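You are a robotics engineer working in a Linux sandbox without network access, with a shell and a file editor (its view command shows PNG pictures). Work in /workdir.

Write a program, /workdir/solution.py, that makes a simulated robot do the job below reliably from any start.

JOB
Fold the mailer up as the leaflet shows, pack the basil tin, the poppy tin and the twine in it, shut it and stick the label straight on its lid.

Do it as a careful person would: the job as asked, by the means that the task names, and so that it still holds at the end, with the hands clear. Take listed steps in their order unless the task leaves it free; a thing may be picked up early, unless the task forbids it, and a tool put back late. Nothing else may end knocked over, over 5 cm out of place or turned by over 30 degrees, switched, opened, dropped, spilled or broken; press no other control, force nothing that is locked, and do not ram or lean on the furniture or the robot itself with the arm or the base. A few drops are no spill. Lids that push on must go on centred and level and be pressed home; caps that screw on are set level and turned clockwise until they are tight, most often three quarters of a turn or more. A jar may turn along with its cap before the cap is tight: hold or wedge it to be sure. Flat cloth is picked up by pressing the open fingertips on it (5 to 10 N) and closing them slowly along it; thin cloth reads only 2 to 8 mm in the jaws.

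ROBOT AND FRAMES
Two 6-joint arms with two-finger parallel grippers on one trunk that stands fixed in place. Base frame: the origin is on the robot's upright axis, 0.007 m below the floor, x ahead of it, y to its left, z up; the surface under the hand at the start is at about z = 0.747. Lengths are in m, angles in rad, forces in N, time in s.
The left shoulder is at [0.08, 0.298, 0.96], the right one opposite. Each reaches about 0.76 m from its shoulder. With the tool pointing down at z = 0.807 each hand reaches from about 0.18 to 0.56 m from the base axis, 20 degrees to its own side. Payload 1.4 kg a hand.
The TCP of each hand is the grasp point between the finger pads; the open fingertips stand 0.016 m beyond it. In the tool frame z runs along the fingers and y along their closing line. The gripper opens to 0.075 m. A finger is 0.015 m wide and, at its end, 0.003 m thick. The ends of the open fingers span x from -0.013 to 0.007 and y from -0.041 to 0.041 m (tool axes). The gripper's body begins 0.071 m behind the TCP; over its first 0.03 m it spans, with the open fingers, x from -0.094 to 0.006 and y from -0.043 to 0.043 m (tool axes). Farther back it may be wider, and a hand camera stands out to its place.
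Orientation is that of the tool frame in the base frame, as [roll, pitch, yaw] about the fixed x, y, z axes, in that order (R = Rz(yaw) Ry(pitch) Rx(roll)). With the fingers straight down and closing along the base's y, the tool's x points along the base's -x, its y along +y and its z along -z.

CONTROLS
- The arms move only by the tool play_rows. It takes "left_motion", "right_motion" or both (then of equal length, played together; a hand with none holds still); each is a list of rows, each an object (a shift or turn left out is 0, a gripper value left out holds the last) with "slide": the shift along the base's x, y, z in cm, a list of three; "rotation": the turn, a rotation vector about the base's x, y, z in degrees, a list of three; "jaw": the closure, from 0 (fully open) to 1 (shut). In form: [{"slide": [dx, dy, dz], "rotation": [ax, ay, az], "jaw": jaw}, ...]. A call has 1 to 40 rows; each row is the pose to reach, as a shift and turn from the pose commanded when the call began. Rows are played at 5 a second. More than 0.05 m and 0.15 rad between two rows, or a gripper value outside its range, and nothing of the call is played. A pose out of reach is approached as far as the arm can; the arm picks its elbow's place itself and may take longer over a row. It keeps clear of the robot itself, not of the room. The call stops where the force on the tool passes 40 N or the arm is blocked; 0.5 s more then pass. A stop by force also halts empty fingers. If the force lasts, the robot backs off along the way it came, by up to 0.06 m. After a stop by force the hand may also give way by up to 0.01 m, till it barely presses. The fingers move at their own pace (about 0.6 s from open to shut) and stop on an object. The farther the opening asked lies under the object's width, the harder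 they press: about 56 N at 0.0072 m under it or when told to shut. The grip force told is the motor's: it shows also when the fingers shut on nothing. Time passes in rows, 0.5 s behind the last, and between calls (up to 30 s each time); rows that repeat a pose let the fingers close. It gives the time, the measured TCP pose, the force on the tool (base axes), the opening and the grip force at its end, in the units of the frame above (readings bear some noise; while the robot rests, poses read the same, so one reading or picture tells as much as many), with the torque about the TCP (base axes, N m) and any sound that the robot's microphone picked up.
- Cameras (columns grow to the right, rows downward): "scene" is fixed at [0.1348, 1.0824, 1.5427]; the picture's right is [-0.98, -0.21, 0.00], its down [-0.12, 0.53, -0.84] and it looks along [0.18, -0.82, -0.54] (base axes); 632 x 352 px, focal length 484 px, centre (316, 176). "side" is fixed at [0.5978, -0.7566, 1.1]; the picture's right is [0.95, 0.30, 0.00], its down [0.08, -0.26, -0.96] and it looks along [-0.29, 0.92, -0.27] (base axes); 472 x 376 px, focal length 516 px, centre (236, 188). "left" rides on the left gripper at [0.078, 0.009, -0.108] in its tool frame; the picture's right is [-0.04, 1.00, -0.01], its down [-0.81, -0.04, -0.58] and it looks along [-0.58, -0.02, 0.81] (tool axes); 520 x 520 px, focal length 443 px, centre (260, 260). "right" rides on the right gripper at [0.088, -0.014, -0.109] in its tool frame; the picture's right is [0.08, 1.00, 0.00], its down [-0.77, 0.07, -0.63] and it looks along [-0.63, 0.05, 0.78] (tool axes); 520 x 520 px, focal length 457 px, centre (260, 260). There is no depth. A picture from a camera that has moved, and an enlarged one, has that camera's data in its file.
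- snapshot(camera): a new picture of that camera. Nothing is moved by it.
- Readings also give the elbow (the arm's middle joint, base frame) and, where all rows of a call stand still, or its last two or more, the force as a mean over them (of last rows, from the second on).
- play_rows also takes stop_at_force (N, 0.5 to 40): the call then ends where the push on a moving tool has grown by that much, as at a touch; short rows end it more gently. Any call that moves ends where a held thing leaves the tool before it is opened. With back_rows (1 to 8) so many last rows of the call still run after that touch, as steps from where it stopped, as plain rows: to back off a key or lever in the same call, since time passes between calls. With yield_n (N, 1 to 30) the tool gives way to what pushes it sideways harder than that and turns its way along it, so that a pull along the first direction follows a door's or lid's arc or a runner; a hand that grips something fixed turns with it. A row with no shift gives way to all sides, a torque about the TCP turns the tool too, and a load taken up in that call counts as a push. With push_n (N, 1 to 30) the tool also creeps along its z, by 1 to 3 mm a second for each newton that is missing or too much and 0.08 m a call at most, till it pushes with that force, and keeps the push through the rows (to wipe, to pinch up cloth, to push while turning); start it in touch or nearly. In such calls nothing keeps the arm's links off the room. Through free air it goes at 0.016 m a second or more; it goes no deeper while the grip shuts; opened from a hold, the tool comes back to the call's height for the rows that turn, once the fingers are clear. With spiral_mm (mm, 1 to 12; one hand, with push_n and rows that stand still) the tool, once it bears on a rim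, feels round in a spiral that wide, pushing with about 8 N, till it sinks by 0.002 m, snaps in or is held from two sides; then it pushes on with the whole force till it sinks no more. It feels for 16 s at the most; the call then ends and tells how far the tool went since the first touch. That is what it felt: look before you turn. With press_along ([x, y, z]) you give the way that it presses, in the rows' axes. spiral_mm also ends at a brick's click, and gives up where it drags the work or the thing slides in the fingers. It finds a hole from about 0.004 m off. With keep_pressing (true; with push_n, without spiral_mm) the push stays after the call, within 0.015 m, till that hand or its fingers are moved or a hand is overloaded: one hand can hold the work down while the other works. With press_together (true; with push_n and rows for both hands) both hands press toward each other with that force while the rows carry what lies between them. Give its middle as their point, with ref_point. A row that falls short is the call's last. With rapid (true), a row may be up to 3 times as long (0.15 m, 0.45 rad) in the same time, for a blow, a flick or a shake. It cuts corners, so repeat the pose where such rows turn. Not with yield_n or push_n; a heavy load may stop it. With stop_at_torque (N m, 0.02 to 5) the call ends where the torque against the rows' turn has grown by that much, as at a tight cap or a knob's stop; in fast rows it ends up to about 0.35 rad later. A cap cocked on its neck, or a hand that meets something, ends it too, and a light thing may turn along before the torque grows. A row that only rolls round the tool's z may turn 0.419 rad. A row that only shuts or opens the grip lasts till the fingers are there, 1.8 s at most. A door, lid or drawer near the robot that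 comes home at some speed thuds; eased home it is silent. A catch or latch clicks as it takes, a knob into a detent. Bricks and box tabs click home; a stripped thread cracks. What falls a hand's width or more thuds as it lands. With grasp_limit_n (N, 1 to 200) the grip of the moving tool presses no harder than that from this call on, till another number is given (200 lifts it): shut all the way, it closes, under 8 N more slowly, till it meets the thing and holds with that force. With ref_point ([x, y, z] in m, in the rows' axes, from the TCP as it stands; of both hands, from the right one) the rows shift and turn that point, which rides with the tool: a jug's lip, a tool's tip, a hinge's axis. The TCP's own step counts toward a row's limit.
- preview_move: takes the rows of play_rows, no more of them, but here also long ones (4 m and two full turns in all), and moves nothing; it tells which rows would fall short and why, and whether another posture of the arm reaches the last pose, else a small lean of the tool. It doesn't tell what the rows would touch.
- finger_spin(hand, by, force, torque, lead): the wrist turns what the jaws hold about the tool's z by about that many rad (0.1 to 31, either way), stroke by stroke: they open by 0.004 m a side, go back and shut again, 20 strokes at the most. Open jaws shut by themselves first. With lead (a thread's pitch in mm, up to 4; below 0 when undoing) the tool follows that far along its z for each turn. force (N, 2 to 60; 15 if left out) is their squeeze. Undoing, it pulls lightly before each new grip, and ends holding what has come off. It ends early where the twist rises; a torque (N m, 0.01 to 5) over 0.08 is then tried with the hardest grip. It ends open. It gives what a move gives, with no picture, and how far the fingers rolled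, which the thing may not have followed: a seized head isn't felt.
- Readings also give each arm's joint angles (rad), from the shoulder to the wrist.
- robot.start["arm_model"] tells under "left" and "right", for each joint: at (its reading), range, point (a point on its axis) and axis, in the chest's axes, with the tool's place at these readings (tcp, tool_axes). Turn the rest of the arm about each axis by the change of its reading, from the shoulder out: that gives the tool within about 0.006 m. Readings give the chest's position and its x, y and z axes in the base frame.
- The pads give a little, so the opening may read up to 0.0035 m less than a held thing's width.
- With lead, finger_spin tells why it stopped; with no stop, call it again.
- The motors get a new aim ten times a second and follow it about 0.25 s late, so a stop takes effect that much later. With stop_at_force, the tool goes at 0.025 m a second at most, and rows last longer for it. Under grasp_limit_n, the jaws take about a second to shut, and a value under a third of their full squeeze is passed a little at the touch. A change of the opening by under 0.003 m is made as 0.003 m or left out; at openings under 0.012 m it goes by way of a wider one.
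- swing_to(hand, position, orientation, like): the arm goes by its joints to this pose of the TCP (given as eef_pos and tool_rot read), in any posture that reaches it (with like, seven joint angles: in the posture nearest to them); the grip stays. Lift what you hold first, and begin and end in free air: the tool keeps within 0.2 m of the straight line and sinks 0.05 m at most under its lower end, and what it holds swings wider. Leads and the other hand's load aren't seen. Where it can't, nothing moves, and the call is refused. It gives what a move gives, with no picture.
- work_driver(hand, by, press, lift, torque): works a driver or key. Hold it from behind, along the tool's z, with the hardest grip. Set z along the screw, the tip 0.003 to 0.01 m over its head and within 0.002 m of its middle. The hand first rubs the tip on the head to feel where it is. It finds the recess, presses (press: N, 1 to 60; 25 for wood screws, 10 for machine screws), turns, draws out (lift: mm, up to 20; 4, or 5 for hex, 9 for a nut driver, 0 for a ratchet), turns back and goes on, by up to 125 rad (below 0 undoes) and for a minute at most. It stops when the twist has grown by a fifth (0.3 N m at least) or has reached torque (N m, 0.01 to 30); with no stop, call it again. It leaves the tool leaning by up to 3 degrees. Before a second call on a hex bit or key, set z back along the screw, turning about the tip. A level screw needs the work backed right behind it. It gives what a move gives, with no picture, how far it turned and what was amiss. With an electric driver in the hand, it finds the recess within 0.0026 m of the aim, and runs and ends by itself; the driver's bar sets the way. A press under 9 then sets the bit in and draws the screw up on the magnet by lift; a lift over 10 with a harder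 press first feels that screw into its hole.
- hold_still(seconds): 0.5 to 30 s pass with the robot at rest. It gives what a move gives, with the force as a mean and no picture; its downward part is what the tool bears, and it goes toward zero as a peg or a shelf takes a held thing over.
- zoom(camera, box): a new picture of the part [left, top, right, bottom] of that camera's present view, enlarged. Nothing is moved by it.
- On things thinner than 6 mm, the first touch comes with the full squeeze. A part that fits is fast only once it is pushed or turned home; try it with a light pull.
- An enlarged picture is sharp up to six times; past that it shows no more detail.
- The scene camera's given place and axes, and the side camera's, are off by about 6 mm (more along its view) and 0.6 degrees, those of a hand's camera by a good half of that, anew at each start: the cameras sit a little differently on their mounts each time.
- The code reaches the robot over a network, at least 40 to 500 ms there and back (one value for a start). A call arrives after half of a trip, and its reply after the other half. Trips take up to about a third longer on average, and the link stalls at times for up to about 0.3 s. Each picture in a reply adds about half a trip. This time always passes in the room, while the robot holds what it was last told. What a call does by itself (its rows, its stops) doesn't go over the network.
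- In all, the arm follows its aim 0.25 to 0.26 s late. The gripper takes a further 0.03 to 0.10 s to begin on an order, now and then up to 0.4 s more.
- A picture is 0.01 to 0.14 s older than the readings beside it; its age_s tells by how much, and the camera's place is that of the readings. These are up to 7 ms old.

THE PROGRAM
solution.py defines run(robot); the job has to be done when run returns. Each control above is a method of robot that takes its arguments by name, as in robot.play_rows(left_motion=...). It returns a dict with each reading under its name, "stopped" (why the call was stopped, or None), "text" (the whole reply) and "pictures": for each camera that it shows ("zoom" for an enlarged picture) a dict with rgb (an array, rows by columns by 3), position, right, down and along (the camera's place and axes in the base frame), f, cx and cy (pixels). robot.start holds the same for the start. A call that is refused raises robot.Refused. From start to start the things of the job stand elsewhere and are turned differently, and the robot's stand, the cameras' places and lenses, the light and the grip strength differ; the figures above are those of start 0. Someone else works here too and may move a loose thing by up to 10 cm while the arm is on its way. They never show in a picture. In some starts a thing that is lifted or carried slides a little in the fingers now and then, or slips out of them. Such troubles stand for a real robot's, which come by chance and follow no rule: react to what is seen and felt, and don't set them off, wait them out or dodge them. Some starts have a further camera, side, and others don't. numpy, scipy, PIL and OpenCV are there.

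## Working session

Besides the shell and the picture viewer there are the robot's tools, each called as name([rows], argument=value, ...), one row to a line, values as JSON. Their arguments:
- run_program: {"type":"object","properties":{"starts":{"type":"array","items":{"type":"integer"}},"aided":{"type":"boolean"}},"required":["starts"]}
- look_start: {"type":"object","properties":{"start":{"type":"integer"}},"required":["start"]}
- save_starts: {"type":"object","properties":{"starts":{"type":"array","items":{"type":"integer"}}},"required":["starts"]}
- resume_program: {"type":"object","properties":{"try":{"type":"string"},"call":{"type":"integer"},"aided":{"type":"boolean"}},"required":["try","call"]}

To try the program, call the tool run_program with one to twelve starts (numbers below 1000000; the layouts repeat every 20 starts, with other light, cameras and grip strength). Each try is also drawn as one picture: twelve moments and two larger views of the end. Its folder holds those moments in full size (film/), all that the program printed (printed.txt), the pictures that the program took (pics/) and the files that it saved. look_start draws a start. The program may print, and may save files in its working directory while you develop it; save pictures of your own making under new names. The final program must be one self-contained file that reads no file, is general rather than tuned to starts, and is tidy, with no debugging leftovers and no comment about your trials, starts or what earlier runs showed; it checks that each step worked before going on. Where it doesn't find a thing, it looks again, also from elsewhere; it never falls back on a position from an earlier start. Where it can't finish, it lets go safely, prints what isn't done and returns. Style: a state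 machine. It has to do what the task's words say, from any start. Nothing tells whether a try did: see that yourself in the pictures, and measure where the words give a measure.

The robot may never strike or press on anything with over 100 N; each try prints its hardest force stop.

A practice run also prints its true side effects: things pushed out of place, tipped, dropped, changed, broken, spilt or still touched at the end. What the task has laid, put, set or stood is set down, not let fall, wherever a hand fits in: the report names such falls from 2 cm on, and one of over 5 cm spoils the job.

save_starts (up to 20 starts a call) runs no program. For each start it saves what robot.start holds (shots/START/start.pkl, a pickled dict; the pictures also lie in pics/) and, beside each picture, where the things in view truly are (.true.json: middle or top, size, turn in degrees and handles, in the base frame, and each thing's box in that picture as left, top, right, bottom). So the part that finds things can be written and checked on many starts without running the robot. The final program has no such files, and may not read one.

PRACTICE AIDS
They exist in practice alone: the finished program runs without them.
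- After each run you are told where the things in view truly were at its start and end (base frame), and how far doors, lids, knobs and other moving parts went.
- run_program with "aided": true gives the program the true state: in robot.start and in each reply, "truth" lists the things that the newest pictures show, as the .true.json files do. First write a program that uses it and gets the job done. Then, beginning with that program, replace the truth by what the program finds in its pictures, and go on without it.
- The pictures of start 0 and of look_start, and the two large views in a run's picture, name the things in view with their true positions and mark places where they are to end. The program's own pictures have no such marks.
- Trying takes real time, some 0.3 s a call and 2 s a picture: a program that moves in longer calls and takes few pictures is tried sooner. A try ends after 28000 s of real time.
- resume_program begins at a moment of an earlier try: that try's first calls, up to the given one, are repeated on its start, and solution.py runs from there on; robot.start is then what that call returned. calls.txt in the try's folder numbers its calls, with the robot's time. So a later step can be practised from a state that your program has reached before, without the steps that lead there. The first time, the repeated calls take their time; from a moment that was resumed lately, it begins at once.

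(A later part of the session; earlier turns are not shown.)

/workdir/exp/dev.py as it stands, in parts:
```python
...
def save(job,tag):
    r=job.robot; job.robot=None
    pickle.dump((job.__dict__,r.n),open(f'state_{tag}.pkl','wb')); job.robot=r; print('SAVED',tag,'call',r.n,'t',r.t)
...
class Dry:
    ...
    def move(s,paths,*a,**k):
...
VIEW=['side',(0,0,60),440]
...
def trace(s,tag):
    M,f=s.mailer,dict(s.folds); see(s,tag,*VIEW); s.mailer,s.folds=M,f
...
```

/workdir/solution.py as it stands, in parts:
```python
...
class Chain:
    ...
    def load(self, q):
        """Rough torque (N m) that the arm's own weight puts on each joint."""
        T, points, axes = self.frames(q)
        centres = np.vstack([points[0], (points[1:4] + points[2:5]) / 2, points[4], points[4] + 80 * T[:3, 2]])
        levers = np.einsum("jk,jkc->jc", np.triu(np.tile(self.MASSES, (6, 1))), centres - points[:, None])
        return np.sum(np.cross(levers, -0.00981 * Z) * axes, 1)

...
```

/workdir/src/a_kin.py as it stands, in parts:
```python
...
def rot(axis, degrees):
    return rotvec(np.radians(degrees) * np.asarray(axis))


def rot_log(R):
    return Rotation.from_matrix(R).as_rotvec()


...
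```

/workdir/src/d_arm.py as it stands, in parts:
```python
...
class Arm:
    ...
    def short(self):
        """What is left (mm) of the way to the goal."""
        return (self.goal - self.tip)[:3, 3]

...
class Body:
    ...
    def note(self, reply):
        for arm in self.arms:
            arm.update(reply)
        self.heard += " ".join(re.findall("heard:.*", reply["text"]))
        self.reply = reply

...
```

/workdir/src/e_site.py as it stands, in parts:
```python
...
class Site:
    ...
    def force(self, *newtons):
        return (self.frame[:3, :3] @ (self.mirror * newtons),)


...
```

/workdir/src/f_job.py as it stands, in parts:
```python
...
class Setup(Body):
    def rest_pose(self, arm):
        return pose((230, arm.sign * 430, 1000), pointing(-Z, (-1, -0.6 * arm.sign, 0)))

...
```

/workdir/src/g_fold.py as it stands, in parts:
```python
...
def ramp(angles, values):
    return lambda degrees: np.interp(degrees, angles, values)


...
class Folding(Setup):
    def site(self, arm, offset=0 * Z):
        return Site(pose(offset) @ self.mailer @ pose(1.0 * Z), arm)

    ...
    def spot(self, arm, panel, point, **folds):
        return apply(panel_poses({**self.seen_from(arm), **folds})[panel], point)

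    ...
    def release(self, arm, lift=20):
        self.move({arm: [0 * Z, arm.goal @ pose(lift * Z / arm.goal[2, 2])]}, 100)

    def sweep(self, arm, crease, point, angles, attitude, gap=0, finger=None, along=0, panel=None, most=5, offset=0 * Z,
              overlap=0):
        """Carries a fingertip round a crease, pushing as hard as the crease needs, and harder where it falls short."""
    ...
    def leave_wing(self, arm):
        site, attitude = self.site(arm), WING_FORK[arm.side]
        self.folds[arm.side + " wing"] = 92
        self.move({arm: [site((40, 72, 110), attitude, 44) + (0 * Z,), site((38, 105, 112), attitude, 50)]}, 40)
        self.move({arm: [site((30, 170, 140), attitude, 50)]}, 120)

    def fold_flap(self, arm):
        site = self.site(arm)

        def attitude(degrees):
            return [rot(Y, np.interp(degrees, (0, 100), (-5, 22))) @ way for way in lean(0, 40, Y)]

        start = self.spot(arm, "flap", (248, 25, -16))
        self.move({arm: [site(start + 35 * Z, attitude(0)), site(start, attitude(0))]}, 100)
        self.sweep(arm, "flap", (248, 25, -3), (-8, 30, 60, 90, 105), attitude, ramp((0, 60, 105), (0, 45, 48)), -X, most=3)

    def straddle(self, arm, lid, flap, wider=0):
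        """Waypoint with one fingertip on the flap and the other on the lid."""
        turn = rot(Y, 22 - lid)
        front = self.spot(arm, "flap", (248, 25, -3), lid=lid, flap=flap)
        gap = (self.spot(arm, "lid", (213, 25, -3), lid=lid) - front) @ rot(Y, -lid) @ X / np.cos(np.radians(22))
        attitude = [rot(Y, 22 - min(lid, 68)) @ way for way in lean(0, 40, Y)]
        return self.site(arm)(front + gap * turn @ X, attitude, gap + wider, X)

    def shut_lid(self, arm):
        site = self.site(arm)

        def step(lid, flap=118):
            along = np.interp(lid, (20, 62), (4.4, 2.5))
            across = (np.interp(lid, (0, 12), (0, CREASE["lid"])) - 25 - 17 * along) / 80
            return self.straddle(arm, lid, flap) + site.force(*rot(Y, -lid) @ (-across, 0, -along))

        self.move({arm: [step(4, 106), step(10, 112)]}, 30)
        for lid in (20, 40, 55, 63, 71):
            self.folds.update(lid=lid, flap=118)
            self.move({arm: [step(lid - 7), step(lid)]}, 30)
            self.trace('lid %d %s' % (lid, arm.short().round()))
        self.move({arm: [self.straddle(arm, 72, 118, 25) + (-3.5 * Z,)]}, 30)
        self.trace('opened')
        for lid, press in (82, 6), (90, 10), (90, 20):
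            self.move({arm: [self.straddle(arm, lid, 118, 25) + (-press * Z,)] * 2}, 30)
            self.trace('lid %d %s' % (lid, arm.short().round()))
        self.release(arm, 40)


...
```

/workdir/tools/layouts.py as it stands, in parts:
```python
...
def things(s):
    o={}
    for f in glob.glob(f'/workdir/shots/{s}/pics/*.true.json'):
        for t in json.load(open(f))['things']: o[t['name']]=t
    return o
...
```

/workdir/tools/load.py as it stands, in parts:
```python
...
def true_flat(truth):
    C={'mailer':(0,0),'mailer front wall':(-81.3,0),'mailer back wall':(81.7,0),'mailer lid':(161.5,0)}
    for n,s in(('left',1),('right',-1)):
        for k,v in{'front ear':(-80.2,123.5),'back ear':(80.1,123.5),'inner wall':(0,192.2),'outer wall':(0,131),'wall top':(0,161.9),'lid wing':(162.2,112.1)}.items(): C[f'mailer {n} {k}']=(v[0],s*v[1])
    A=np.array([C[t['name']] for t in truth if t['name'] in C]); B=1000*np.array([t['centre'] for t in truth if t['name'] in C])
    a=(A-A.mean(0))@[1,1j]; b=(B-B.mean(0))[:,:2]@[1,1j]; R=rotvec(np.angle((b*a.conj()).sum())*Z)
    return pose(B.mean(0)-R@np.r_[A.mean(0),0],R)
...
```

resume_program(try="059_start11", call=337, aided=true)

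```text
start 11: the program ran to its end; ended at 778 s after 59 calls; force stops 0; side effects: post mailer right dust is still touched; post mailer left dust is still touched; post mailer lid is still touched; picture: runs/061_start11/film.png
truly, at the start (base frame, m): mailer middle [0.361, -0.058, 0.743], turned -74.0 degrees; basil tin middle [0.692, 0.145, 0.751], turned -6.0 degrees; mailer inside top [0.365, -0.057, 0.744], turned -74.0 degrees; poppy tin middle [0.63, 0.215, 0.751], turned 133.0 degrees; twine middle [0.678, 0.315, 0.751], turned 63.0 degrees; label middle [0.569, -0.436, 0.816], turned -69.0 degrees; mailer right outer wall middle [0.398, -0.184, 0.743], turned to -0.0 degrees (shut 90.0, open 0.0); mailer right front ear middle [0.319, -0.2, 0.743], turned to -0.0 degrees (shut 90.0, open 0.0); mailer right wall top middle [0.406, -0.214, 0.743], turned to 0.0 degrees (shut 90.0, open 0.0); mailer right inner wall middle [0.415, -0.243, 0.743], turned to 0.0 degrees (shut 90.0, open 0.0); mailer front wall middle [0.283, -0.081, 0.743], turned to -0.0 degrees (shut 90.0, open 0.0); mailer right back ear middle [0.472, -0.154, 0.743], turned to 0.0 degrees (shut 90.0, open 0.0); mailer back wall middle [0.439, -0.035, 0.743], turned to -0.0 degrees (shut 90.0, open 0.0); mailer right lid wing middle [0.548, -0.12, 0.743], turned to 0.0 degrees (shut 90.0, open 0.0); mailer lid middle [0.516, -0.013, 0.743], turned to -0.0 degrees (shut 90.0, open 0.0); mailer left front ear middle [0.249, 0.037, 0.743], turned to -0.0 degrees (shut 90.0, open 0.0)
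truly, at the end (base frame, m): mailer middle [0.194, 0.049, 0.732], turned -89.0 degrees; basil tin middle [0.692, 0.145, 0.751], turned -6.0 degrees; poppy tin middle [0.63, 0.215, 0.751], turned 133.0 degrees; twine middle [0.678, 0.315, 0.751], turned 63.0 degrees; label middle [0.569, -0.436, 0.816], turned -69.0 degrees; mailer back wall middle [0.242, 0.052, 0.769], turned to 90.6 degrees (shut 90.0, open 0.0); mailer right outer wall middle [0.19, -0.053, 0.766], turned to 89.6 degrees (shut 90.0, open 0.0); mailer right lid wing middle [0.196, -0.043, 0.838], turned to 73.9 degrees (shut 90.0, open 0.0); mailer right wall top middle [0.186, -0.048, 0.793], turned to 80.5 degrees (shut 90.0, open 0.0); mailer lid middle [0.211, 0.055, 0.841], turned to 19.4 degrees (shut 90.0, open 0.0); mailer front wall middle [0.136, 0.049, 0.75], turned to 89.5 degrees (shut 90.0, open 0.0); mailer tuck flap middle [0.173, 0.059, 0.907], turned to 1.3 degrees (shut 90.0, open 0.0); mailer left lid wing middle [0.194, 0.138, 0.828], turned to 116.6 degrees (shut 90.0, open 0.0); mailer left inner wall middle [0.188, 0.147, 0.756], turned to 98.7 degrees (shut 90.0, open 0.0); mailer left wall top middle [0.183, 0.152, 0.782], turned to 80.4 degrees (shut 90.0, open 0.0); mailer left outer wall middle [0.188, 0.154, 0.754], turned to 89.6 degrees (shut 90.0, open 0.0)
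truly, parts that move: mailer right outer wall turns from 90 (shut) to 0 (open) degrees: -0 at the start, -0 to 89.6 on the way, 89.6 at the end; mailer right front ear turns from 90 (shut) to 0 (open) degrees: -0 at the start, -0 to -0 on the way, -0 at the end; mailer right wall top turns from 90 (shut) to 0 (open) degrees: 0 at the start, 0 to 80.5 on the way, 80.5 at the end; mailer right inner wall turns from 90 (shut) to 0 (open) degrees: 0 at the start, 0 to 98.7 on the way, 98.7 at the end; mailer front wall turns from 90 (shut) to 0 (open) degrees: -0 at the start, -0 to 89.5 on the way, 89.5 at the end; mailer right back ear turns from 90 (shut) to 0 (open) degrees: 0 at the start, 0 to 0 on the way, 0 at the end; mailer back wall turns from 90 (shut) to 0 (open) degrees: -0 at the start, -0 to 91.4 on the way, 90.6 at the end; mailer right lid wing turns from 90 (shut) to 0 (open) degrees: 0 at the start, 0 to 166.5 on the way, 73.9 at the end
survey [350] d [-2.  1. -0.] -0.8  RW=87 B=90 | r[  33 -171  140]F[ 0  1 -3]
survey [363] d [ 2. -0.  0.] 1.5  LW=172 F=90 | l[ 51  61 109]F[-3  1  7]
SAVED wings call 363 t 732.6
Fl 30 f5.3 short 8 [366] d [1. 0. 1.] -0.5 tilt[1] Fl=12 L=3 | l[ 50  62 108]F[-8  1  7] r[ 57 -28 193]F[ 1 -1  2]
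Fl 60 f6.3 short 18 [368] d [0. 1. 0.] -1.3 tilt[1]  | l[ 48  62 108]F[-8  1  7] r[ 68 -26 182]F[2 0 6]
Fl 90 f8.3 short 6 [370] d [ 0.  1. -0.] -1.3  Fl=6 | l[ 48  61 109]F[-5  2  7] r[ 74 -27 159]F[0 0 8]
Fl 105 f8.3 short 6 [372] d [ 0.  1. -0.] -1.3  Fl=4 | l[ 48  61 109]F[-2  3  8] r[ 75 -27 157]F[-1 -3 12]
free [375] d [ 0.  0. -0.] -1.3  Fl=1 L=10 LW=103 B=91 | l[ 31 171 139]F[-2 -2  2] r[ 61 -27 154]F[-1 -1 10]
SAVED flap call 375 t 750.4
lid 20 [ 6. 12. 17.] [378] d [-61.   3.   0.] -17.2  L=14 | l[ 37 187 140]F[-1 -2  1] r[ 75 -19 112]F[4 2 1]
lid 40 [ 7. 13. 14.] [380] d [-75.   6.   9.] -18.8 tilt[9] L=17 | l[ 46 190 131]F[-2 -3  1] r[ 68 -24  87]F[ 2  2 -1]
lid 55 [ 7. 14. 14.] [382] d [-123.   15.    2.] -23.8 tilt[11] L=15 | l[ 76 205 138]F[-2 -2  1] r[107 -11  75]F[0 0 2]
lid 63 [ 5. 13. 14.] [384] d [-151.   23.   -6.] -12.8 tilt[21]  | l[143 184 145]F[-2 -3  0] r[129 -34  72]F[0 0 2]
lid 71 [ 3. 11. 12.] [386] d [-175.   31.  -11.] 0.2 tilt[18]  | l[206 139 151]F[-2 -2  1] r[141 -67  69]F[ 0 -1  2]
opened [388] d [-178.   35.  -11.] 0.2 tilt[17] RW=83 LW=107 | l[208 136 151]F[-2 -2  1] r[146 -70  72]F[ 5 -2  5]
lid 82 [-12.   6.  -8.] [390] d [-180.   39.  -10.] 0.2 tilt[13] RW=78 L=18 LW=112 | l[210 132 149]F[-3 -2  0] r[149 -70  64]F[ 7 -3  9]
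lid 90 [-15.   4.  -5.] [392] d [-182.   42.   -9.] 0.2 tilt[11] RW=75 LW=116 | l[212 129 149]F[-3 -2  1] r[152 -71  50]F[ 5 -2 14]
  [393] ["right hand out of reach, approached as far as the arm can: row 4 (row 4: the arm would meet the robot's body; short by 0.012 m and 0.035 rad)"]
TROUBLE a move ended early: out of reach
survey [396] d [-182.   42.   -8.] 1.2 tilt[10] L=19 | l[215 125 148]F[-3 -2  1] r[153 -73  47]F[1 0 0]
```

```bash
cd /workdir && ./last 3 600 '2,7p'
```

```text
(no output)
```

View /workdir/v/a.png

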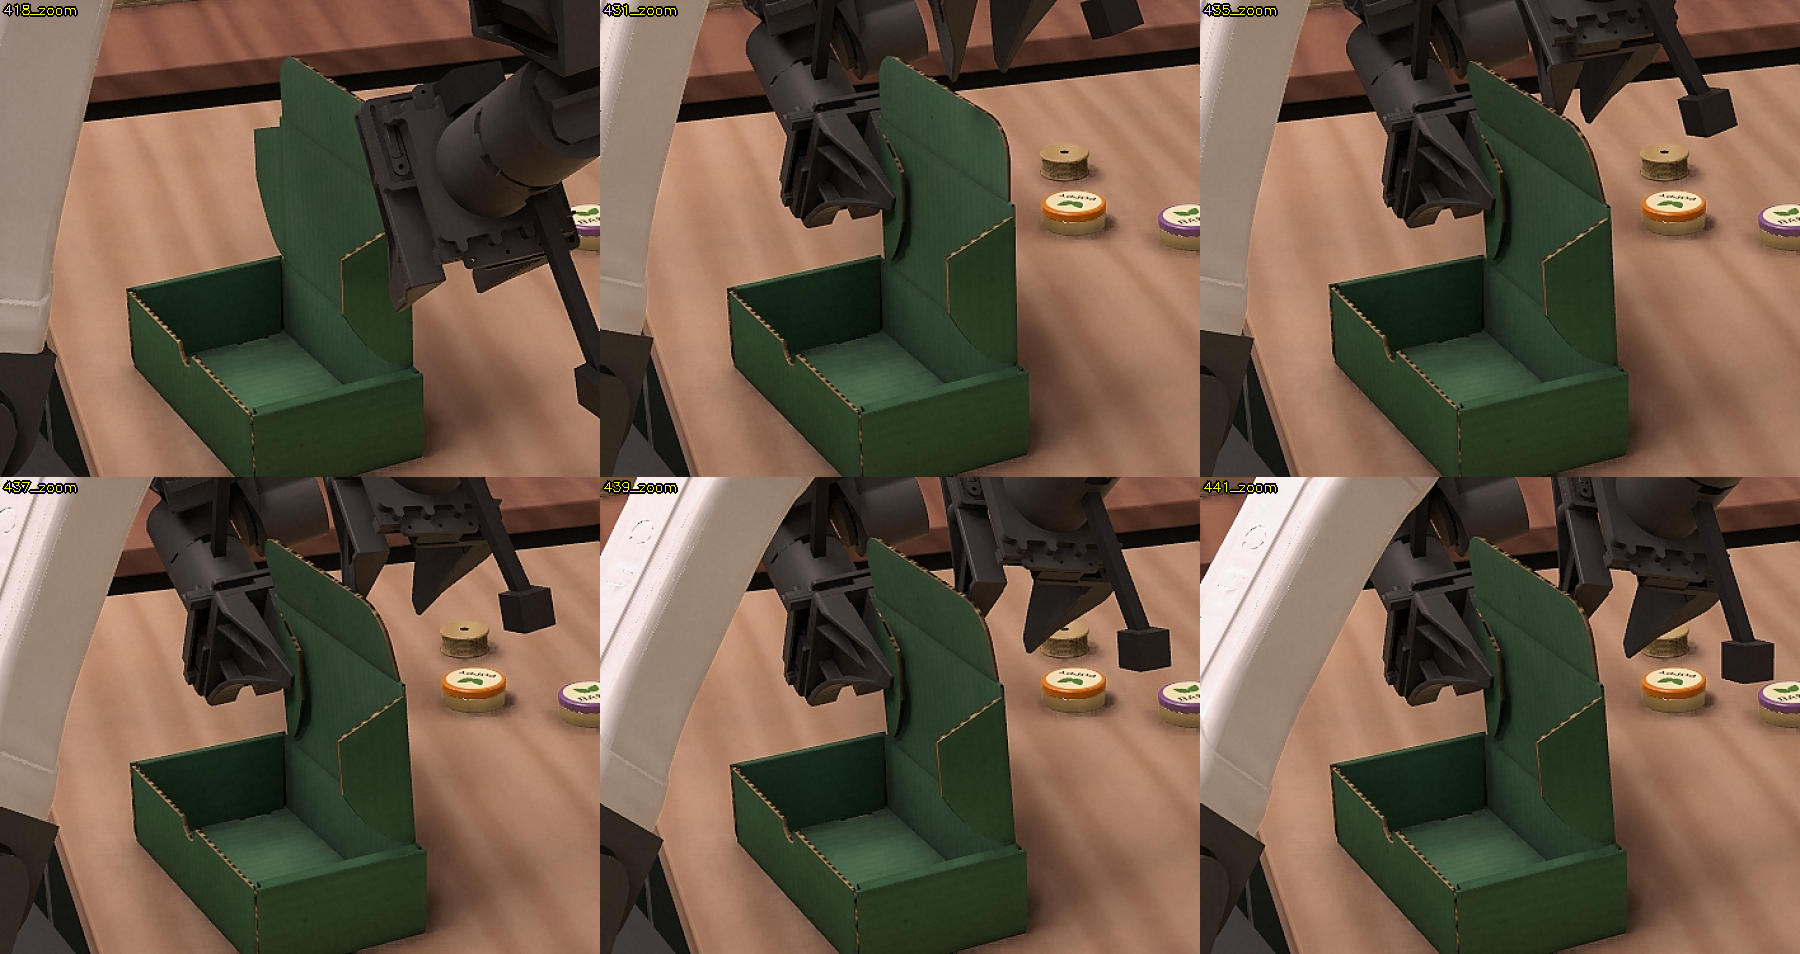

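```bash
cd /workdir && python3 - <<'P'
s=open('src/g_fold.py').read()
s=s.replace('''        start = self.spot(arm, "flap", (248, 25, -16))''','''        start = self.spot(arm, "flap", (252, 25, -16))''')
s=s.replace('''        self.sweep(arm, "flap", (248, 25, -3), (-8, 30, 60, 90, 105), attitude, ramp((0, 60, 105), (0, 45, 48)), -X, most=3)''',
'''        self.sweep(arm, "flap", (251, 25, -3), (-15, 18, 32, 48, 65, 85, 105), attitude, ramp((0, 60, 105), (0, 45, 52)), -X,
                   along=ramp((40, 90), (-1, 1)), most=4, offset=site.force(-7, 0, 0)[0])''')
s=s.replace('''attitude = [rot(Y, 22 - min(lid, 68)) @ way''','''attitude = [rot(Y, np.interp(lid, (0, 66, 72, 85), (22, -44, -44, -15))) @ way''')
open('src/g_fold.py','w').write(s)
P
cat > exp/e13.py <<'P'
STATE='/workdir/runs/061_start11/state_wings.pkl'
def steps(job):
    L,R=job.arms; VIEW[:]='side',(20,0,130),220
    job.fold_flap(R)
    if job.shown['flap']<80: return
    job.leave_wing(L); job.trace('free'); save(job,'flap'); VIEW[1:]=(0,0,80),260
    job.shut_lid(R); job.survey(); save(job,'shut')
P
./dry e13 | grep -E "hands|slab|motor|joint|cam|body"
```

```text
(no output)
```

resume_program(try="061_start11", call=363, aided=true)

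```text
start 11: the program ran to its end; ended at 790 s after 40 calls; force stops 0; side effects: post mailer lid is still touched; post mailer flap is still touched; picture: runs/062_start11/film.png
truly, at the start (base frame, m): mailer middle [0.361, -0.058, 0.743], turned -74.0 degrees; basil tin middle [0.692, 0.145, 0.751], turned -6.0 degrees; mailer inside top [0.365, -0.057, 0.744], turned -74.0 degrees; poppy tin middle [0.63, 0.215, 0.751], turned 133.0 degrees; twine middle [0.678, 0.315, 0.751], turned 63.0 degrees; label middle [0.569, -0.436, 0.816], turned -69.0 degrees; mailer right outer wall middle [0.398, -0.184, 0.743], turned to -0.0 degrees (shut 90.0, open 0.0); mailer right front ear middle [0.319, -0.2, 0.743], turned to -0.0 degrees (shut 90.0, open 0.0); mailer right wall top middle [0.406, -0.214, 0.743], turned to 0.0 degrees (shut 90.0, open 0.0); mailer right inner wall middle [0.415, -0.243, 0.743], turned to 0.0 degrees (shut 90.0, open 0.0); mailer front wall middle [0.283, -0.081, 0.743], turned to -0.0 degrees (shut 90.0, open 0.0); mailer right back ear middle [0.472, -0.154, 0.743], turned to 0.0 degrees (shut 90.0, open 0.0); mailer back wall middle [0.439, -0.035, 0.743], turned to -0.0 degrees (shut 90.0, open 0.0); mailer right lid wing middle [0.548, -0.12, 0.743], turned to 0.0 degrees (shut 90.0, open 0.0); mailer lid middle [0.516, -0.013, 0.743], turned to -0.0 degrees (shut 90.0, open 0.0); mailer left front ear middle [0.249, 0.037, 0.743], turned to -0.0 degrees (shut 90.0, open 0.0)
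truly, at the end (base frame, m): mailer middle [0.329, -0.008, 0.743], turned -87.0 degrees; basil tin middle [0.692, 0.145, 0.751], turned -6.0 degrees; mailer inside top [0.333, -0.007, 0.744], turned -87.0 degrees; poppy tin middle [0.63, 0.215, 0.751], turned 133.0 degrees; twine middle [0.678, 0.315, 0.751], turned 63.0 degrees; label middle [0.569, -0.436, 0.816], turned -69.0 degrees; mailer tuck flap middle [0.295, -0.009, 0.874], turned to 68.3 degrees (shut 90.0, open 0.0); mailer lid middle [0.35, -0.007, 0.839], turned to 36.6 degrees (shut 90.0, open 0.0); mailer right lid wing middle [0.338, -0.1, 0.828], turned to 87.0 degrees (shut 90.0, open 0.0); mailer right wall top middle [0.334, -0.108, 0.799], turned to 80.5 degrees (shut 90.0, open 0.0); mailer front wall middle [0.275, -0.011, 0.77], turned to 89.8 degrees (shut 90.0, open 0.0); mailer right inner wall middle [0.334, -0.104, 0.772], turned to 98.7 degrees (shut 90.0, open 0.0); mailer right outer wall middle [0.334, -0.111, 0.771], turned to 89.6 degrees (shut 90.0, open 0.0); mailer back wall middle [0.382, -0.005, 0.771], turned to 91.1 degrees (shut 90.0, open 0.0); mailer left lid wing middle [0.329, 0.08, 0.828], turned to 103.2 degrees (shut 90.0, open 0.0); mailer left wall top middle [0.324, 0.092, 0.799], turned to 80.5 degrees (shut 90.0, open 0.0)
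truly, parts that move: mailer right outer wall turns from 90 (shut) to 0 (open) degrees: -0 at the start, -0 to 89.6 on the way, 89.6 at the end; mailer right front ear turns from 90 (shut) to 0 (open) degrees: -0 at the start, -0 to -0 on the way, -0 at the end; mailer right wall top turns from 90 (shut) to 0 (open) degrees: 0 at the start, 0 to 80.5 on the way, 80.5 at the end; mailer right inner wall turns from 90 (shut) to 0 (open) degrees: 0 at the start, 0 to 98.7 on the way, 98.7 at the end; mailer front wall turns from 90 (shut) to 0 (open) degrees: -0 at the start, -0 to 89.9 on the way, 89.8 at the end; mailer right back ear turns from 90 (shut) to 0 (open) degrees: 0 at the start, 0 to 0 on the way, 0 at the end; mailer back wall turns from 90 (shut) to 0 (open) degrees: -0 at the start, -0 to 91.4 on the way, 91.1 at the end; mailer right lid wing turns from 90 (shut) to 0 (open) degrees: 0 at the start, 0 to 166.5 on the way, 87 at the end
Fl 18 f4.9 short 5 [366] d [ 0. -0.  0.] -0.6  Fl=14 L=2 | l[ 49  62 109]F[-8  3  8] r[ 49 -27 201]F[ 1 -1  0]
Fl 32 f5.5 short 11 [368] d [ 0. -1. -0.] -1.3   | l[ 48  62 109]F[-9  4  7] r[ 50 -26 200]F[ 2 -2  3]
Fl 48 f7.0 short -5 [370] d [ 0. -1.  0.] -1.9  Fl=56 L=4 | l[ 47  62 108]F[-8  3  7] r[ 35 -26 182]F[1 0 3]
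Fl 65 f6.1 short -6 [372] d [ 0. -1.  0.] -1.7  Fl=74 | l[ 47  61 109]F[-4  3  7] r[ 33 -26 169]F[-1  0  4]
Fl 85 f4.9 short -2 [374] d [ 0. -1.  0.] -1.8  Fl=91 | l[ 47  61 109]F[-4  1  6] r[ 34 -23 156]F[-3  0  4]
Fl 105 f4.4 short -1 [376] d [ 1. -2. -0.] -1.6  Fl=109 | l[ 48  61 109]F[-1  1  7] r[ 37 -23 143]F[-6 -1  4]
free [379] d [ 6. -3.  0.] -0.6  Fl=106 LW=104 | l[ 28 175 140]F[-3 -3  1] r[ 30 -22 142]F[-3  0  4]
SAVED flap call 379 t 754.8
lid 20 [ 3.  5. -1.] [382] d [ 3. -7. -0.] -0.5  Fl=116 L=22 B=91 | l[ 27 178 141]F[-3 -2  0] r[  6 -23 130]F[ 3 -1  5]
lid 40 [ 2.  5. -0.] [384] d [ 6. -6. -0.] -0.9  L=41 | l[ 23 178 141]F[-3 -2  2] r[-19 -24 110]F[1 0 4]
lid 55 [-1.  4.  0.] [386] d [ 9. -6.  0.] -0.9  Fl=115 L=57 | l[ 19 177 141]F[-3 -3  1] r[-30 -24  91]F[0 0 4]
lid 63 [-1.  3.  2.] [388] d [ 9. -6. -0.] -1.0  L=65 | l[ 19 177 141]F[-3 -3  0] r[-35 -23  78]F[ 0 -1  4]
lid 71 [-4.  3. -2.] [390] d [11. -6.  0.] -1.0  Fl=113 L=70 | l[ 17 178 141]F[-3 -2  0] r[-37 -23  72]F[0 0 5]
opened [392] d [13. -4.  0.] -1.2 tilt[1] Fl=69 L=52 | l[ 14 175 141]F[-2 -2  0] r[-33 -24  82]F[ 1 -3 11]
lid 82 [-30.  -3. -25.] [394] d [10.  2. -0.] -1.0  Fl=64 | l[ 18 170 141]F[-3 -2  0] r[-30 -24  82]F[-2 -2  6]
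lid 90 [-45.  -9. -32.] [396] d [21.  8.  4.] -0.9 tilt[5] Fl=62 L=56 B=89 | l[  8 163 137]F[-3 -2  0] r[-28 -26  78]F[-6 -6 16]
lid 90 [-43.  -4. -23.] [398] d [20.  9.  3.] -0.7 tilt[4] L=58 | l[  9 163 137]F[-3 -1  2] r[-30 -31  70]F[-5 -4 21]
  [399] ['stopped in row 9 (right hand): the held thing left the tool; the commanded pose is now the measured one']
survey [403] d [-39. -19.  -0.] 2.6  Fl=68 L=37 B=91 | l[ 78 186 140]F[-2 -1  1] r[-17 -30 104]F[1 3 0]
SAVED shut call 403 t 788.6
```

```bash
cd /workdir && ./last 3 560 '7p;9p;11,14p'
```

```text
(no output)
```

View /workdir/v/a.png

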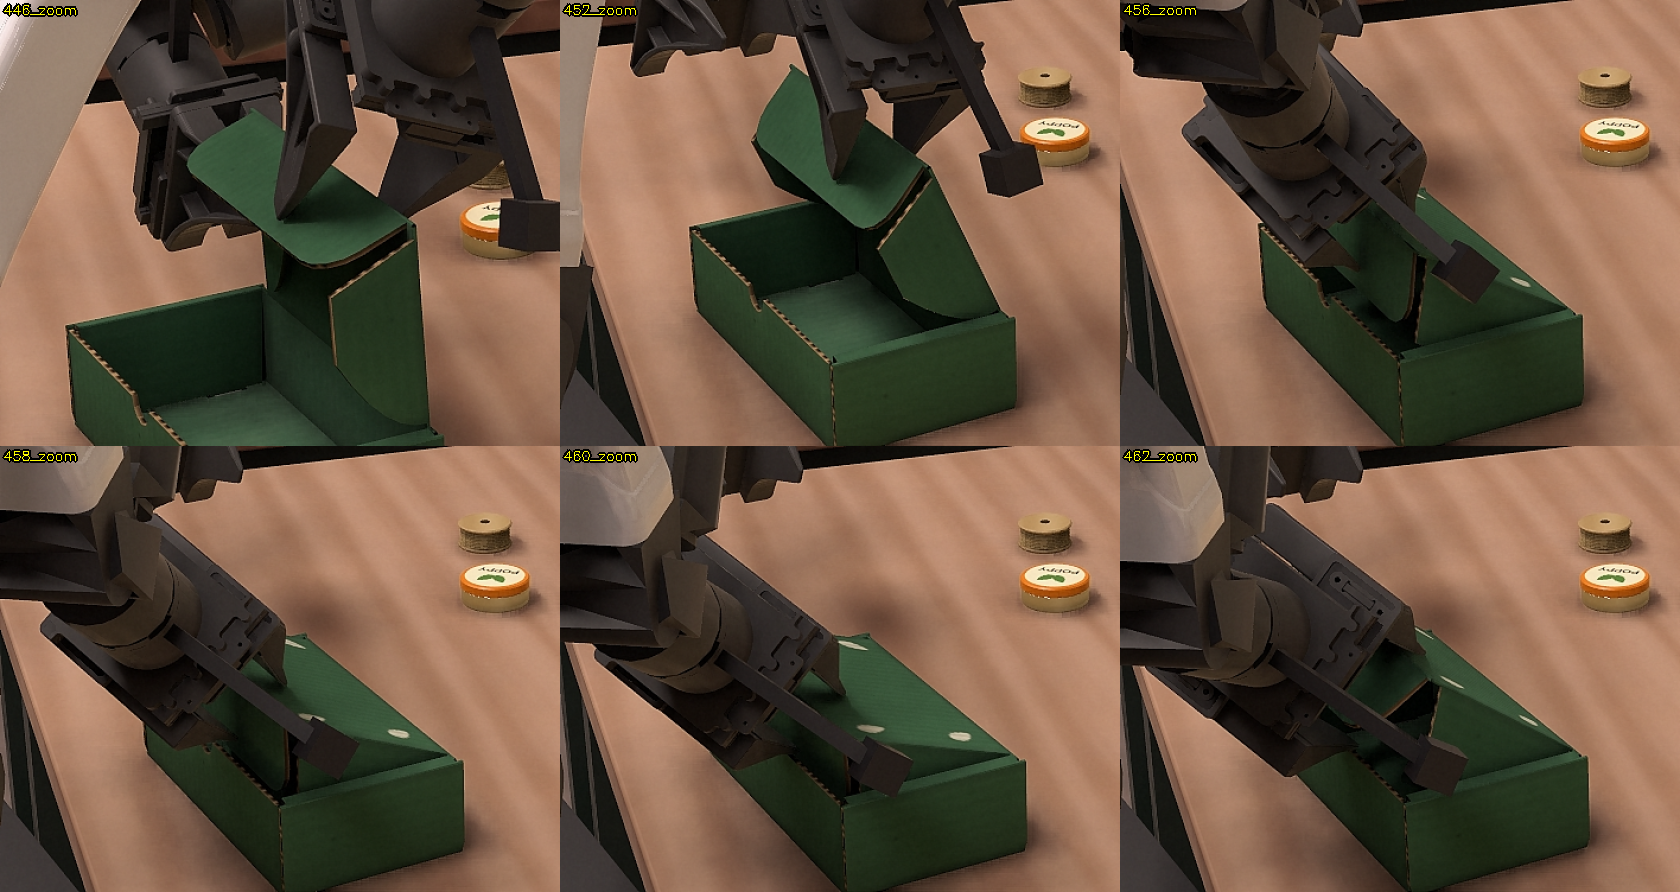

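```bash
cd /workdir && python3 - <<'P'
s=open('src/g_fold.py').read()
s=s.replace('''np.interp(lid, (0, 66, 72, 85), (22, -44, -44, -15))''','''np.interp(lid, (0, 63, 70, 78), (22, -41, -43, -8))''')
a=s.index("        self.move({arm: [self.straddle(arm, 72, 118, 25)"); b=s.index("        self.release(arm, 40)")
s=s[:a]+'''        for lid, press, wider in (73, 3.5, 0), (78, 4.5, 0), (86, 6, 20), (90, 10, 20), (90, 20, 20):
            self.move({arm: [self.straddle(arm, lid, 118, wider) + (-press * Z,)] * 2}, 50)
            self.trace('lid %d %s' % (lid, arm.short().round()))
'''+s[b:]
s=s.replace("(20, 40, 55, 63, 71)","(20, 40, 55, 70)")
open('src/g_fold.py','w').write(s)
P
cat > exp/e13.py <<'P'
STATE='/workdir/runs/062_start11/state_flap.pkl'
def steps(job):
    L,R=job.arms; VIEW[:]='side',(0,0,70),240
    job.shut_lid(R); job.move({a:[job.rest_pose(a)] for a in job.arms},150); job.note(job.robot.hold_still(seconds=10)); VIEW[0]='scene'; job.survey(); save(job,'shut'); print(job.heard)
P
./dry e13 | grep -E "hands|slab|motor|joint|cam|body"
```

```text
   12 lr  joint=0.05#3 Traceback (most recent call last):
  File "<stdin>", line 6, in <module>
  File "<string>", line 1239, in steps
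AttributeError: 'Dry' object has no attribute 'hold_still'
```

resume_program(try="062_start11", call=379, aided=true)

```text
start 11: the program ran to its end; ended at 804 s after 26 calls; force stops 0; side effects: none; picture: runs/063_start11/film.png
truly, at the start (base frame, m): mailer middle [0.361, -0.058, 0.743], turned -74.0 degrees; basil tin middle [0.692, 0.145, 0.751], turned -6.0 degrees; mailer inside top [0.365, -0.057, 0.744], turned -74.0 degrees; poppy tin middle [0.63, 0.215, 0.751], turned 133.0 degrees; twine middle [0.678, 0.315, 0.751], turned 63.0 degrees; label middle [0.569, -0.436, 0.816], turned -69.0 degrees; mailer right outer wall middle [0.398, -0.184, 0.743], turned to -0.0 degrees (shut 90.0, open 0.0); mailer right front ear middle [0.319, -0.2, 0.743], turned to -0.0 degrees (shut 90.0, open 0.0); mailer right wall top middle [0.406, -0.214, 0.743], turned to 0.0 degrees (shut 90.0, open 0.0); mailer right inner wall middle [0.415, -0.243, 0.743], turned to 0.0 degrees (shut 90.0, open 0.0); mailer front wall middle [0.283, -0.081, 0.743], turned to -0.0 degrees (shut 90.0, open 0.0); mailer right back ear middle [0.472, -0.154, 0.743], turned to 0.0 degrees (shut 90.0, open 0.0); mailer back wall middle [0.439, -0.035, 0.743], turned to -0.0 degrees (shut 90.0, open 0.0); mailer right lid wing middle [0.548, -0.12, 0.743], turned to 0.0 degrees (shut 90.0, open 0.0); mailer lid middle [0.516, -0.013, 0.743], turned to -0.0 degrees (shut 90.0, open 0.0); mailer left front ear middle [0.249, 0.037, 0.743], turned to -0.0 degrees (shut 90.0, open 0.0)
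truly, at the end (base frame, m): mailer middle [0.366, 0.003, 0.743], turned -92.0 degrees; basil tin middle [0.692, 0.145, 0.751], turned -6.0 degrees; mailer inside top [0.37, 0.003, 0.744], turned -92.0 degrees; poppy tin middle [0.63, 0.215, 0.751], turned 133.0 degrees; twine middle [0.678, 0.315, 0.751], turned 63.0 degrees; label middle [0.569, -0.436, 0.816], turned -69.0 degrees; mailer right wall top middle [0.362, -0.097, 0.799], turned to 80.5 degrees (shut 90.0, open 0.0); mailer right front ear middle [0.331, -0.096, 0.769], turned to 89.5 degrees (shut 90.0, open 0.0); mailer left wall top middle [0.369, 0.103, 0.799], turned to 80.4 degrees (shut 90.0, open 0.0); mailer right outer wall middle [0.362, -0.1, 0.771], turned to 89.6 degrees (shut 90.0, open 0.0); mailer right inner wall middle [0.362, -0.093, 0.772], turned to 98.7 degrees (shut 90.0, open 0.0); mailer right lid wing middle [0.363, -0.089, 0.776], turned to 88.9 degrees (shut 90.0, open 0.0); mailer left outer wall middle [0.369, 0.107, 0.771], turned to 89.6 degrees (shut 90.0, open 0.0); mailer right back ear middle [0.392, -0.098, 0.769], turned to 89.5 degrees (shut 90.0, open 0.0); mailer left inner wall middle [0.369, 0.099, 0.772], turned to 98.7 degrees (shut 90.0, open 0.0); mailer left lid wing middle [0.369, 0.09, 0.776], turned to 103.3 degrees (shut 90.0, open 0.0)
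truly, parts that move: mailer right outer wall turns from 90 (shut) to 0 (open) degrees: -0 at the start, -0 to 89.6 on the way, 89.6 at the end; mailer right front ear turns from 90 (shut) to 0 (open) degrees: -0 at the start, -0 to 89.5 on the way, 89.5 at the end; mailer right wall top turns from 90 (shut) to 0 (open) degrees: 0 at the start, 0 to 80.5 on the way, 80.5 at the end; mailer right inner wall turns from 90 (shut) to 0 (open) degrees: 0 at the start, 0 to 98.7 on the way, 98.7 at the end; mailer front wall turns from 90 (shut) to 0 (open) degrees: -0 at the start, -0 to 89.5 on the way, 89.3 at the end; mailer right back ear turns from 90 (shut) to 0 (open) degrees: 0 at the start, 0 to 89.5 on the way, 89.5 at the end; mailer back wall turns from 90 (shut) to 0 (open) degrees: -0 at the start, -0 to 91.4 on the way, 91.1 at the end; mailer right lid wing turns from 90 (shut) to 0 (open) degrees: 0 at the start, 0 to 88.9 on the way, 88.9 at the end
lid 20 [ 2.  5. -1.] [382] d [ 4. -7. -0.] -0.5  Fl=116 L=22 B=91 | l[ 25 178 141]F[-3 -2  1] r[  5 -23 130]F[ 4 -1  5]
lid 40 [2. 5. 0.] [384] d [ 6. -6. -0.] -0.8  L=42 | l[ 23 178 141]F[-3 -2  1] r[-19 -24 110]F[1 1 2]
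lid 55 [-1.  4.  1.] [386] d [ 8. -5. -0.] -0.8  Fl=115 L=57 | l[ 21 177 141]F[-3 -3  0] r[-30 -24  91]F[0 0 3]
lid 70 [-4.  3. -2.] [388] d [10. -6. -0.] -0.8  L=68 | l[ 19 177 141]F[-3 -2  1] r[-36 -23  73]F[0 0 2]
lid 73 [-6.  2. -2.] [390] d [11. -4. -0.] -1.1  Fl=102 L=72 | l[ 16 175 141]F[-3 -2  1] r[-39 -24  73]F[1 1 0]
  [391] ['stopped in row 1 (right hand): the held thing left the tool; the commanded pose is now the measured one']
lid 78 [-5.  3.  4.] [395] d [ 5. -6. -0.] -2.1  Fl=96 L=83 RW=89 | l[ 19 178 140]F[-2 -1  0] r[-39 -23  68]F[-1 -1  2]
lid 86 [-5.  7.  4.] [397] d [ -1. -10.   0.] -2.3  Fl=88 L=92 | l[ 24 182 140]F[-2 -2  0] r[-44 -24  55]F[-1 -4 14]
lid 90 [-6.  8.  1.] [399] d [ -1. -10.   0.] -2.3   | l[ 24 182 140]F[-1 -2  1] r[-44 -25  54]F[-3 -6 20]
lid 90 [-2. 13.  9.] [401] d [ -1. -10.   0.] -2.3   | l[ 24 182 140]F[-1 -1  1] r[-47 -30  46]F[-5 -6 27]
survey [405] d [-2. -8.  0.] -2.4   |
SAVED shut call 405 t 802.7
heard: click, click
```

```bash
cd /workdir && ./last 3 600 '5,10p'; python3 - <<'P'
import pickle,sys
exec(open('solution.py').read())
d,n=pickle.load(open('runs/063_start11/state_shut.pkl','rb')); print(d['folds'])
P
```

```text
{'floor': 0, 'front': 89.5, 'back': 90.2, 'lid': 70, 'flap': 118, 'left front ear': 89.5, 'left back ear': 89.5, 'left outer': 89.6, 'left top': 80.4, 'left inner': 98.7, 'left wing': 92, 'right front ear': 89.5, 'right back ear': 89.5, 'right outer': 89.6, 'right top': 80.5, 'right inner': 98.7, 'right wing': 88.9}
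```

View /workdir/v/a.png

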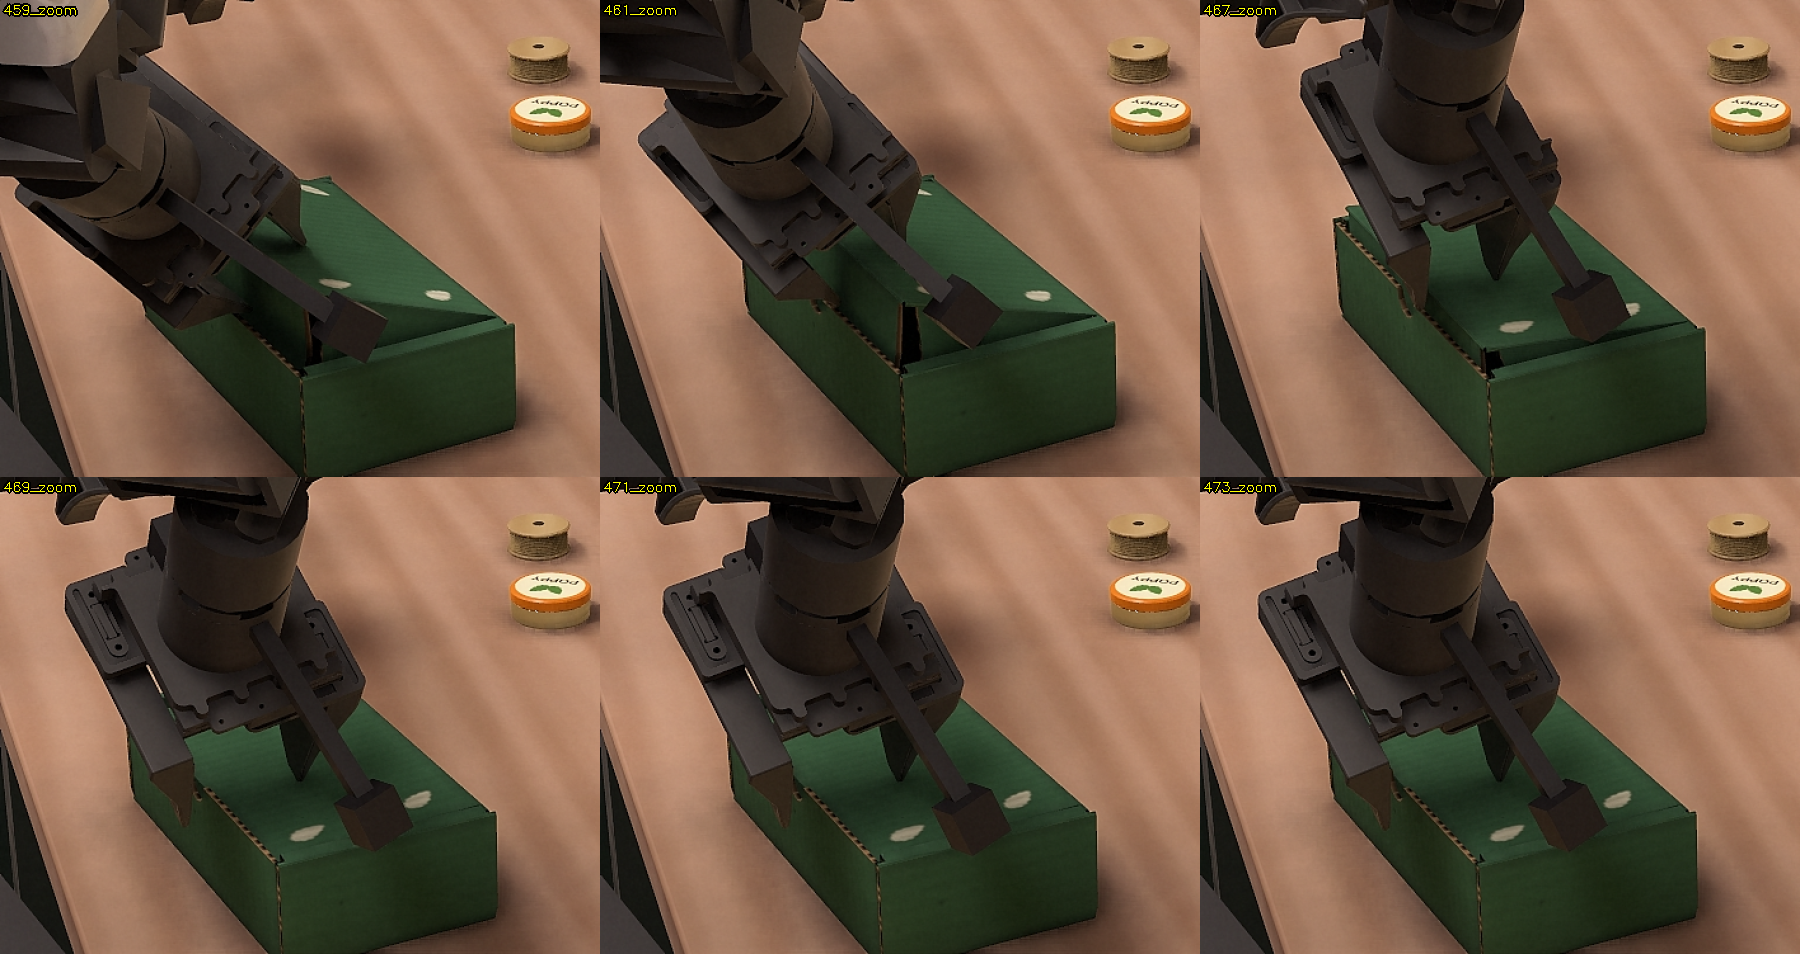

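```bash
cd /workdir && ./last 1 1000 '$p'; cat shots/11/pics/000_scene.true.json | python3 -c "
import json,sys
for t in json.load(sys.stdin):
    if 'mailer ' not in t['name']: print(t)
" ; cat tools/layouts.py | head -40
```

```text
exec(open('/workdir/tools/load.py').read())
def things(s):
    o={}
    for f in glob.glob(f'/workdir/shots/{s}/pics/*.true.json'):
        for t in json.load(open(f))['things']: o[t['name']]=t
    return o
if __name__=='__main__':
  ims=[]
  for s in range(20):
    T=things(s); M=true_flat(list(T.values())); p=loadpic(f'/workdir/shots/{s}/pics/000_scene.png')
    ys,xs=np.meshgrid(np.arange(650,-650,-3.25),np.arange(900,50,-3.25))
    im=sample(p.rgb,p.project(np.stack([xs,ys,xs*0+M[2,3]],-1)))[:,:,::-1].copy()
    px=lambda P:np.int32(np.stack([(650-P[...,1])/3.25,(900-P[...,0])/3.25],-1))
    for n,t in T.items():
        c=1000*np.array(t.get('centre',t.get('top',[0,0,0])))
        if n in('basil tin','poppy tin','twine'): cv2.circle(im,px(c).tolist(),7,(0,255,255),1)
        if n=='label':
            Lb=pose(c,rot(Z,t['yaw']+90)); cv2.polylines(im,[px(apply(Lb,[(-20,-60,0),(100,-60,0),(100,60,0),(-20,60,0)]))],True,(0,0,255),2)
    for v in px(apply(pose((370,0,0)),BLANK_RIM[0][::6])): cv2.circle(im,v.tolist(),0,(255,255,255))
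    for y in(300,-300): cv2.circle(im,px(vec(60,y)).tolist(),8,(255,0,0),2)
    ims.append(im); print(s,M[:3,3].round(),[n for n in T if not n.startswith('mailer')])
  mont(ims,'/workdir/v/a.png',4,None,[str(s) for s in range(20)])Traceback (most recent call last):
  File "<string>", line 4, in <module>
    if 'mailer ' not in t['name']: print(t)
                        ~^^^^^^^^
TypeError: string indices must be integers, not 'str'
```

View /workdir/v/a.png

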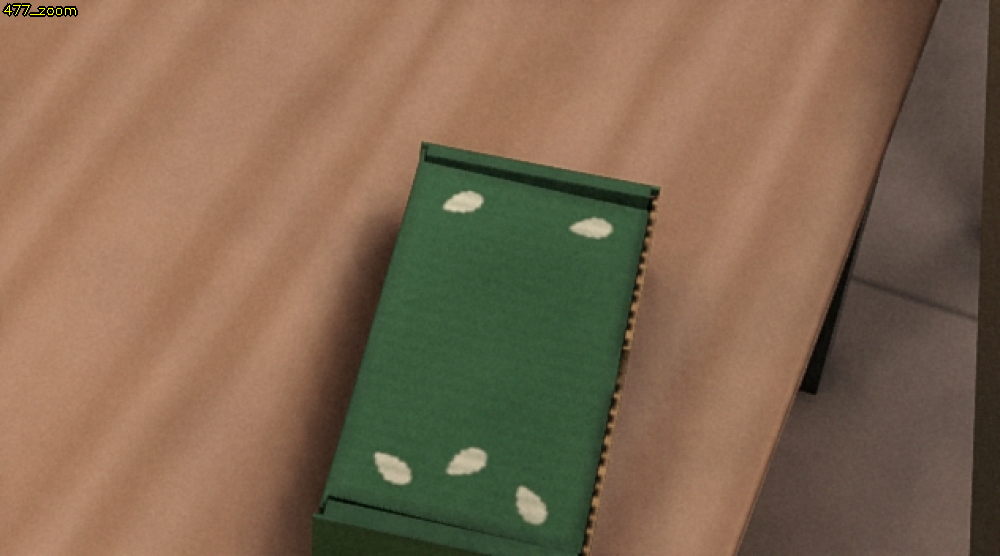

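```bash
cd /workdir && python3 tools/layouts.py >/dev/null; python3 - <<'P'
__name__='x'
exec(open('tools/layouts.py').read())
for s in range(20):
    T=things(s); M=true_flat(list(T.values())); l=T.get('label')
    print(s,M[:3,3].round(),round(np.degrees(rot_log(M[:3,:3])[2])),'label',l and (l['centre'],l['yaw']+90),*[(1000*np.array(T[n]['centre'][:2])).astype(int) for n in('basil tin','poppy tin','twine') if n in T], 'side' if glob.glob(f'shots/{s}/pics/*side.png') else '', (1000*np.array(json.load(open(f'shots/{s}/pics/000_scene.json'))['position'])).astype(int))
print(l)
P
```

```text
0 [306.  13. 749.] -5 label ([0.506, -0.265, 0.822], -1.0) [525 293] [252 364] [325 318] side [ 134 1082 1542]
1 [393.  17. 745.] -17 label ([0.474, -0.239, 0.818], -19.0) [491 324] [601 297] [254 337] side [    3 -1065  2087]
2 [374. -75. 751.] -19 label ([0.435, -0.329, 0.824], -7.0) [609 255] [466 165] [560 115] side [ 252  561 1640]
3 [ 465. -160.  736.] 3 label ([0.678, -0.401, 0.809], 3.0) [578 253] [679 151] [607 117] side [ 157 -656 1533]
4 [316.  78. 742.] -20 label ([0.594, -0.246, 0.815], -25.0) [489 293] [461 413] [321 371] side [ 233 -703 1406]
5 [347. -17. 740.] -8 label ([0.518, -0.299, 0.813], -28.0) [513 257] [556 124] [555 344] side [  222 -1030  1520]
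6 [388. 162. 747.] 4 label ([0.636, -0.093, 0.82], 6.0) [440 577] [520 435] [451 350] side [-348 1279 1899]
7 [ 330. -185.  741.] -21 label ([0.463, -0.467, 0.815], 20.0) [343  53] [516  36] [598  68] side [ 331  581 1591]
8 [330.  18. 738.] -11 label ([0.423, -0.281, 0.812], -22.0) [263 258] [381 295] [615 238] side [ 333 1001 1629]
9 [257. 149. 744.] -4 label ([0.492, -0.186, 0.817], -11.0) [422 430] [454 338] [303 492] side [ 197 -570 1432]
10 [388.  16. 733.] 15 label ([0.481, -0.292, 0.807], 24.0) [210 276] [580 314] [401 288] side [  206 -1043  1591]
11 [361. -58. 743.] 16 label ([0.569, -0.436, 0.816], 21.0) [692 145] [630 215] [678 315] side [ 323  661 1673]
12 [280. -38. 741.] -4 label ([0.513, -0.249, 0.814], -24.0) [480 193] [599 181] [672 340] side [  17 -891 1595]
13 [ 290. -156.  741.] -23 label ([0.545, -0.482, 0.814], -5.0) [364 215] [584 275] [550 153] side [ 288  593 1681]
14 [384.  48. 733.] 9 label ([0.534, -0.232, 0.806], 19.0) [427 345] [471 236] [628 292] side [   7  974 1544]
15 [300.  15. 736.] 21 label ([0.516, -0.175, 0.81], -12.0) [363 410] [622 295] [519 220] side [ 323 -798 1783]
16 [346. 180. 742.] -4 label ([0.477, -0.143, 0.816], -16.0) [514 418] [342 429] [350 486] side [ 732 -275 1553]
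17 [401. -10. 748.] -19 label ([0.535, -0.274, 0.821], 27.0) [497 281] [445 327] [657 223] side [ 145 -592 1407]
18 [336.  -6. 745.] -15 label ([0.52, -0.342, 0.819], -1.0) [616 107] [483 222] [652 163] side [ 340 -729 1444]
19 [303. -35. 744.] 9 label ([0.311, -0.448, 0.818], 25.0) [541 153] [426 274] [466 162] side [ 808  742 1386]
{'name': 'label', 'centre': [0.311, -0.448, 0.818], 'size': [0.06, 0.085, 0.0], 'yaw': -65.0, 'tilt': 0, 'foot_top_z': [0.817, 0.819]}
```

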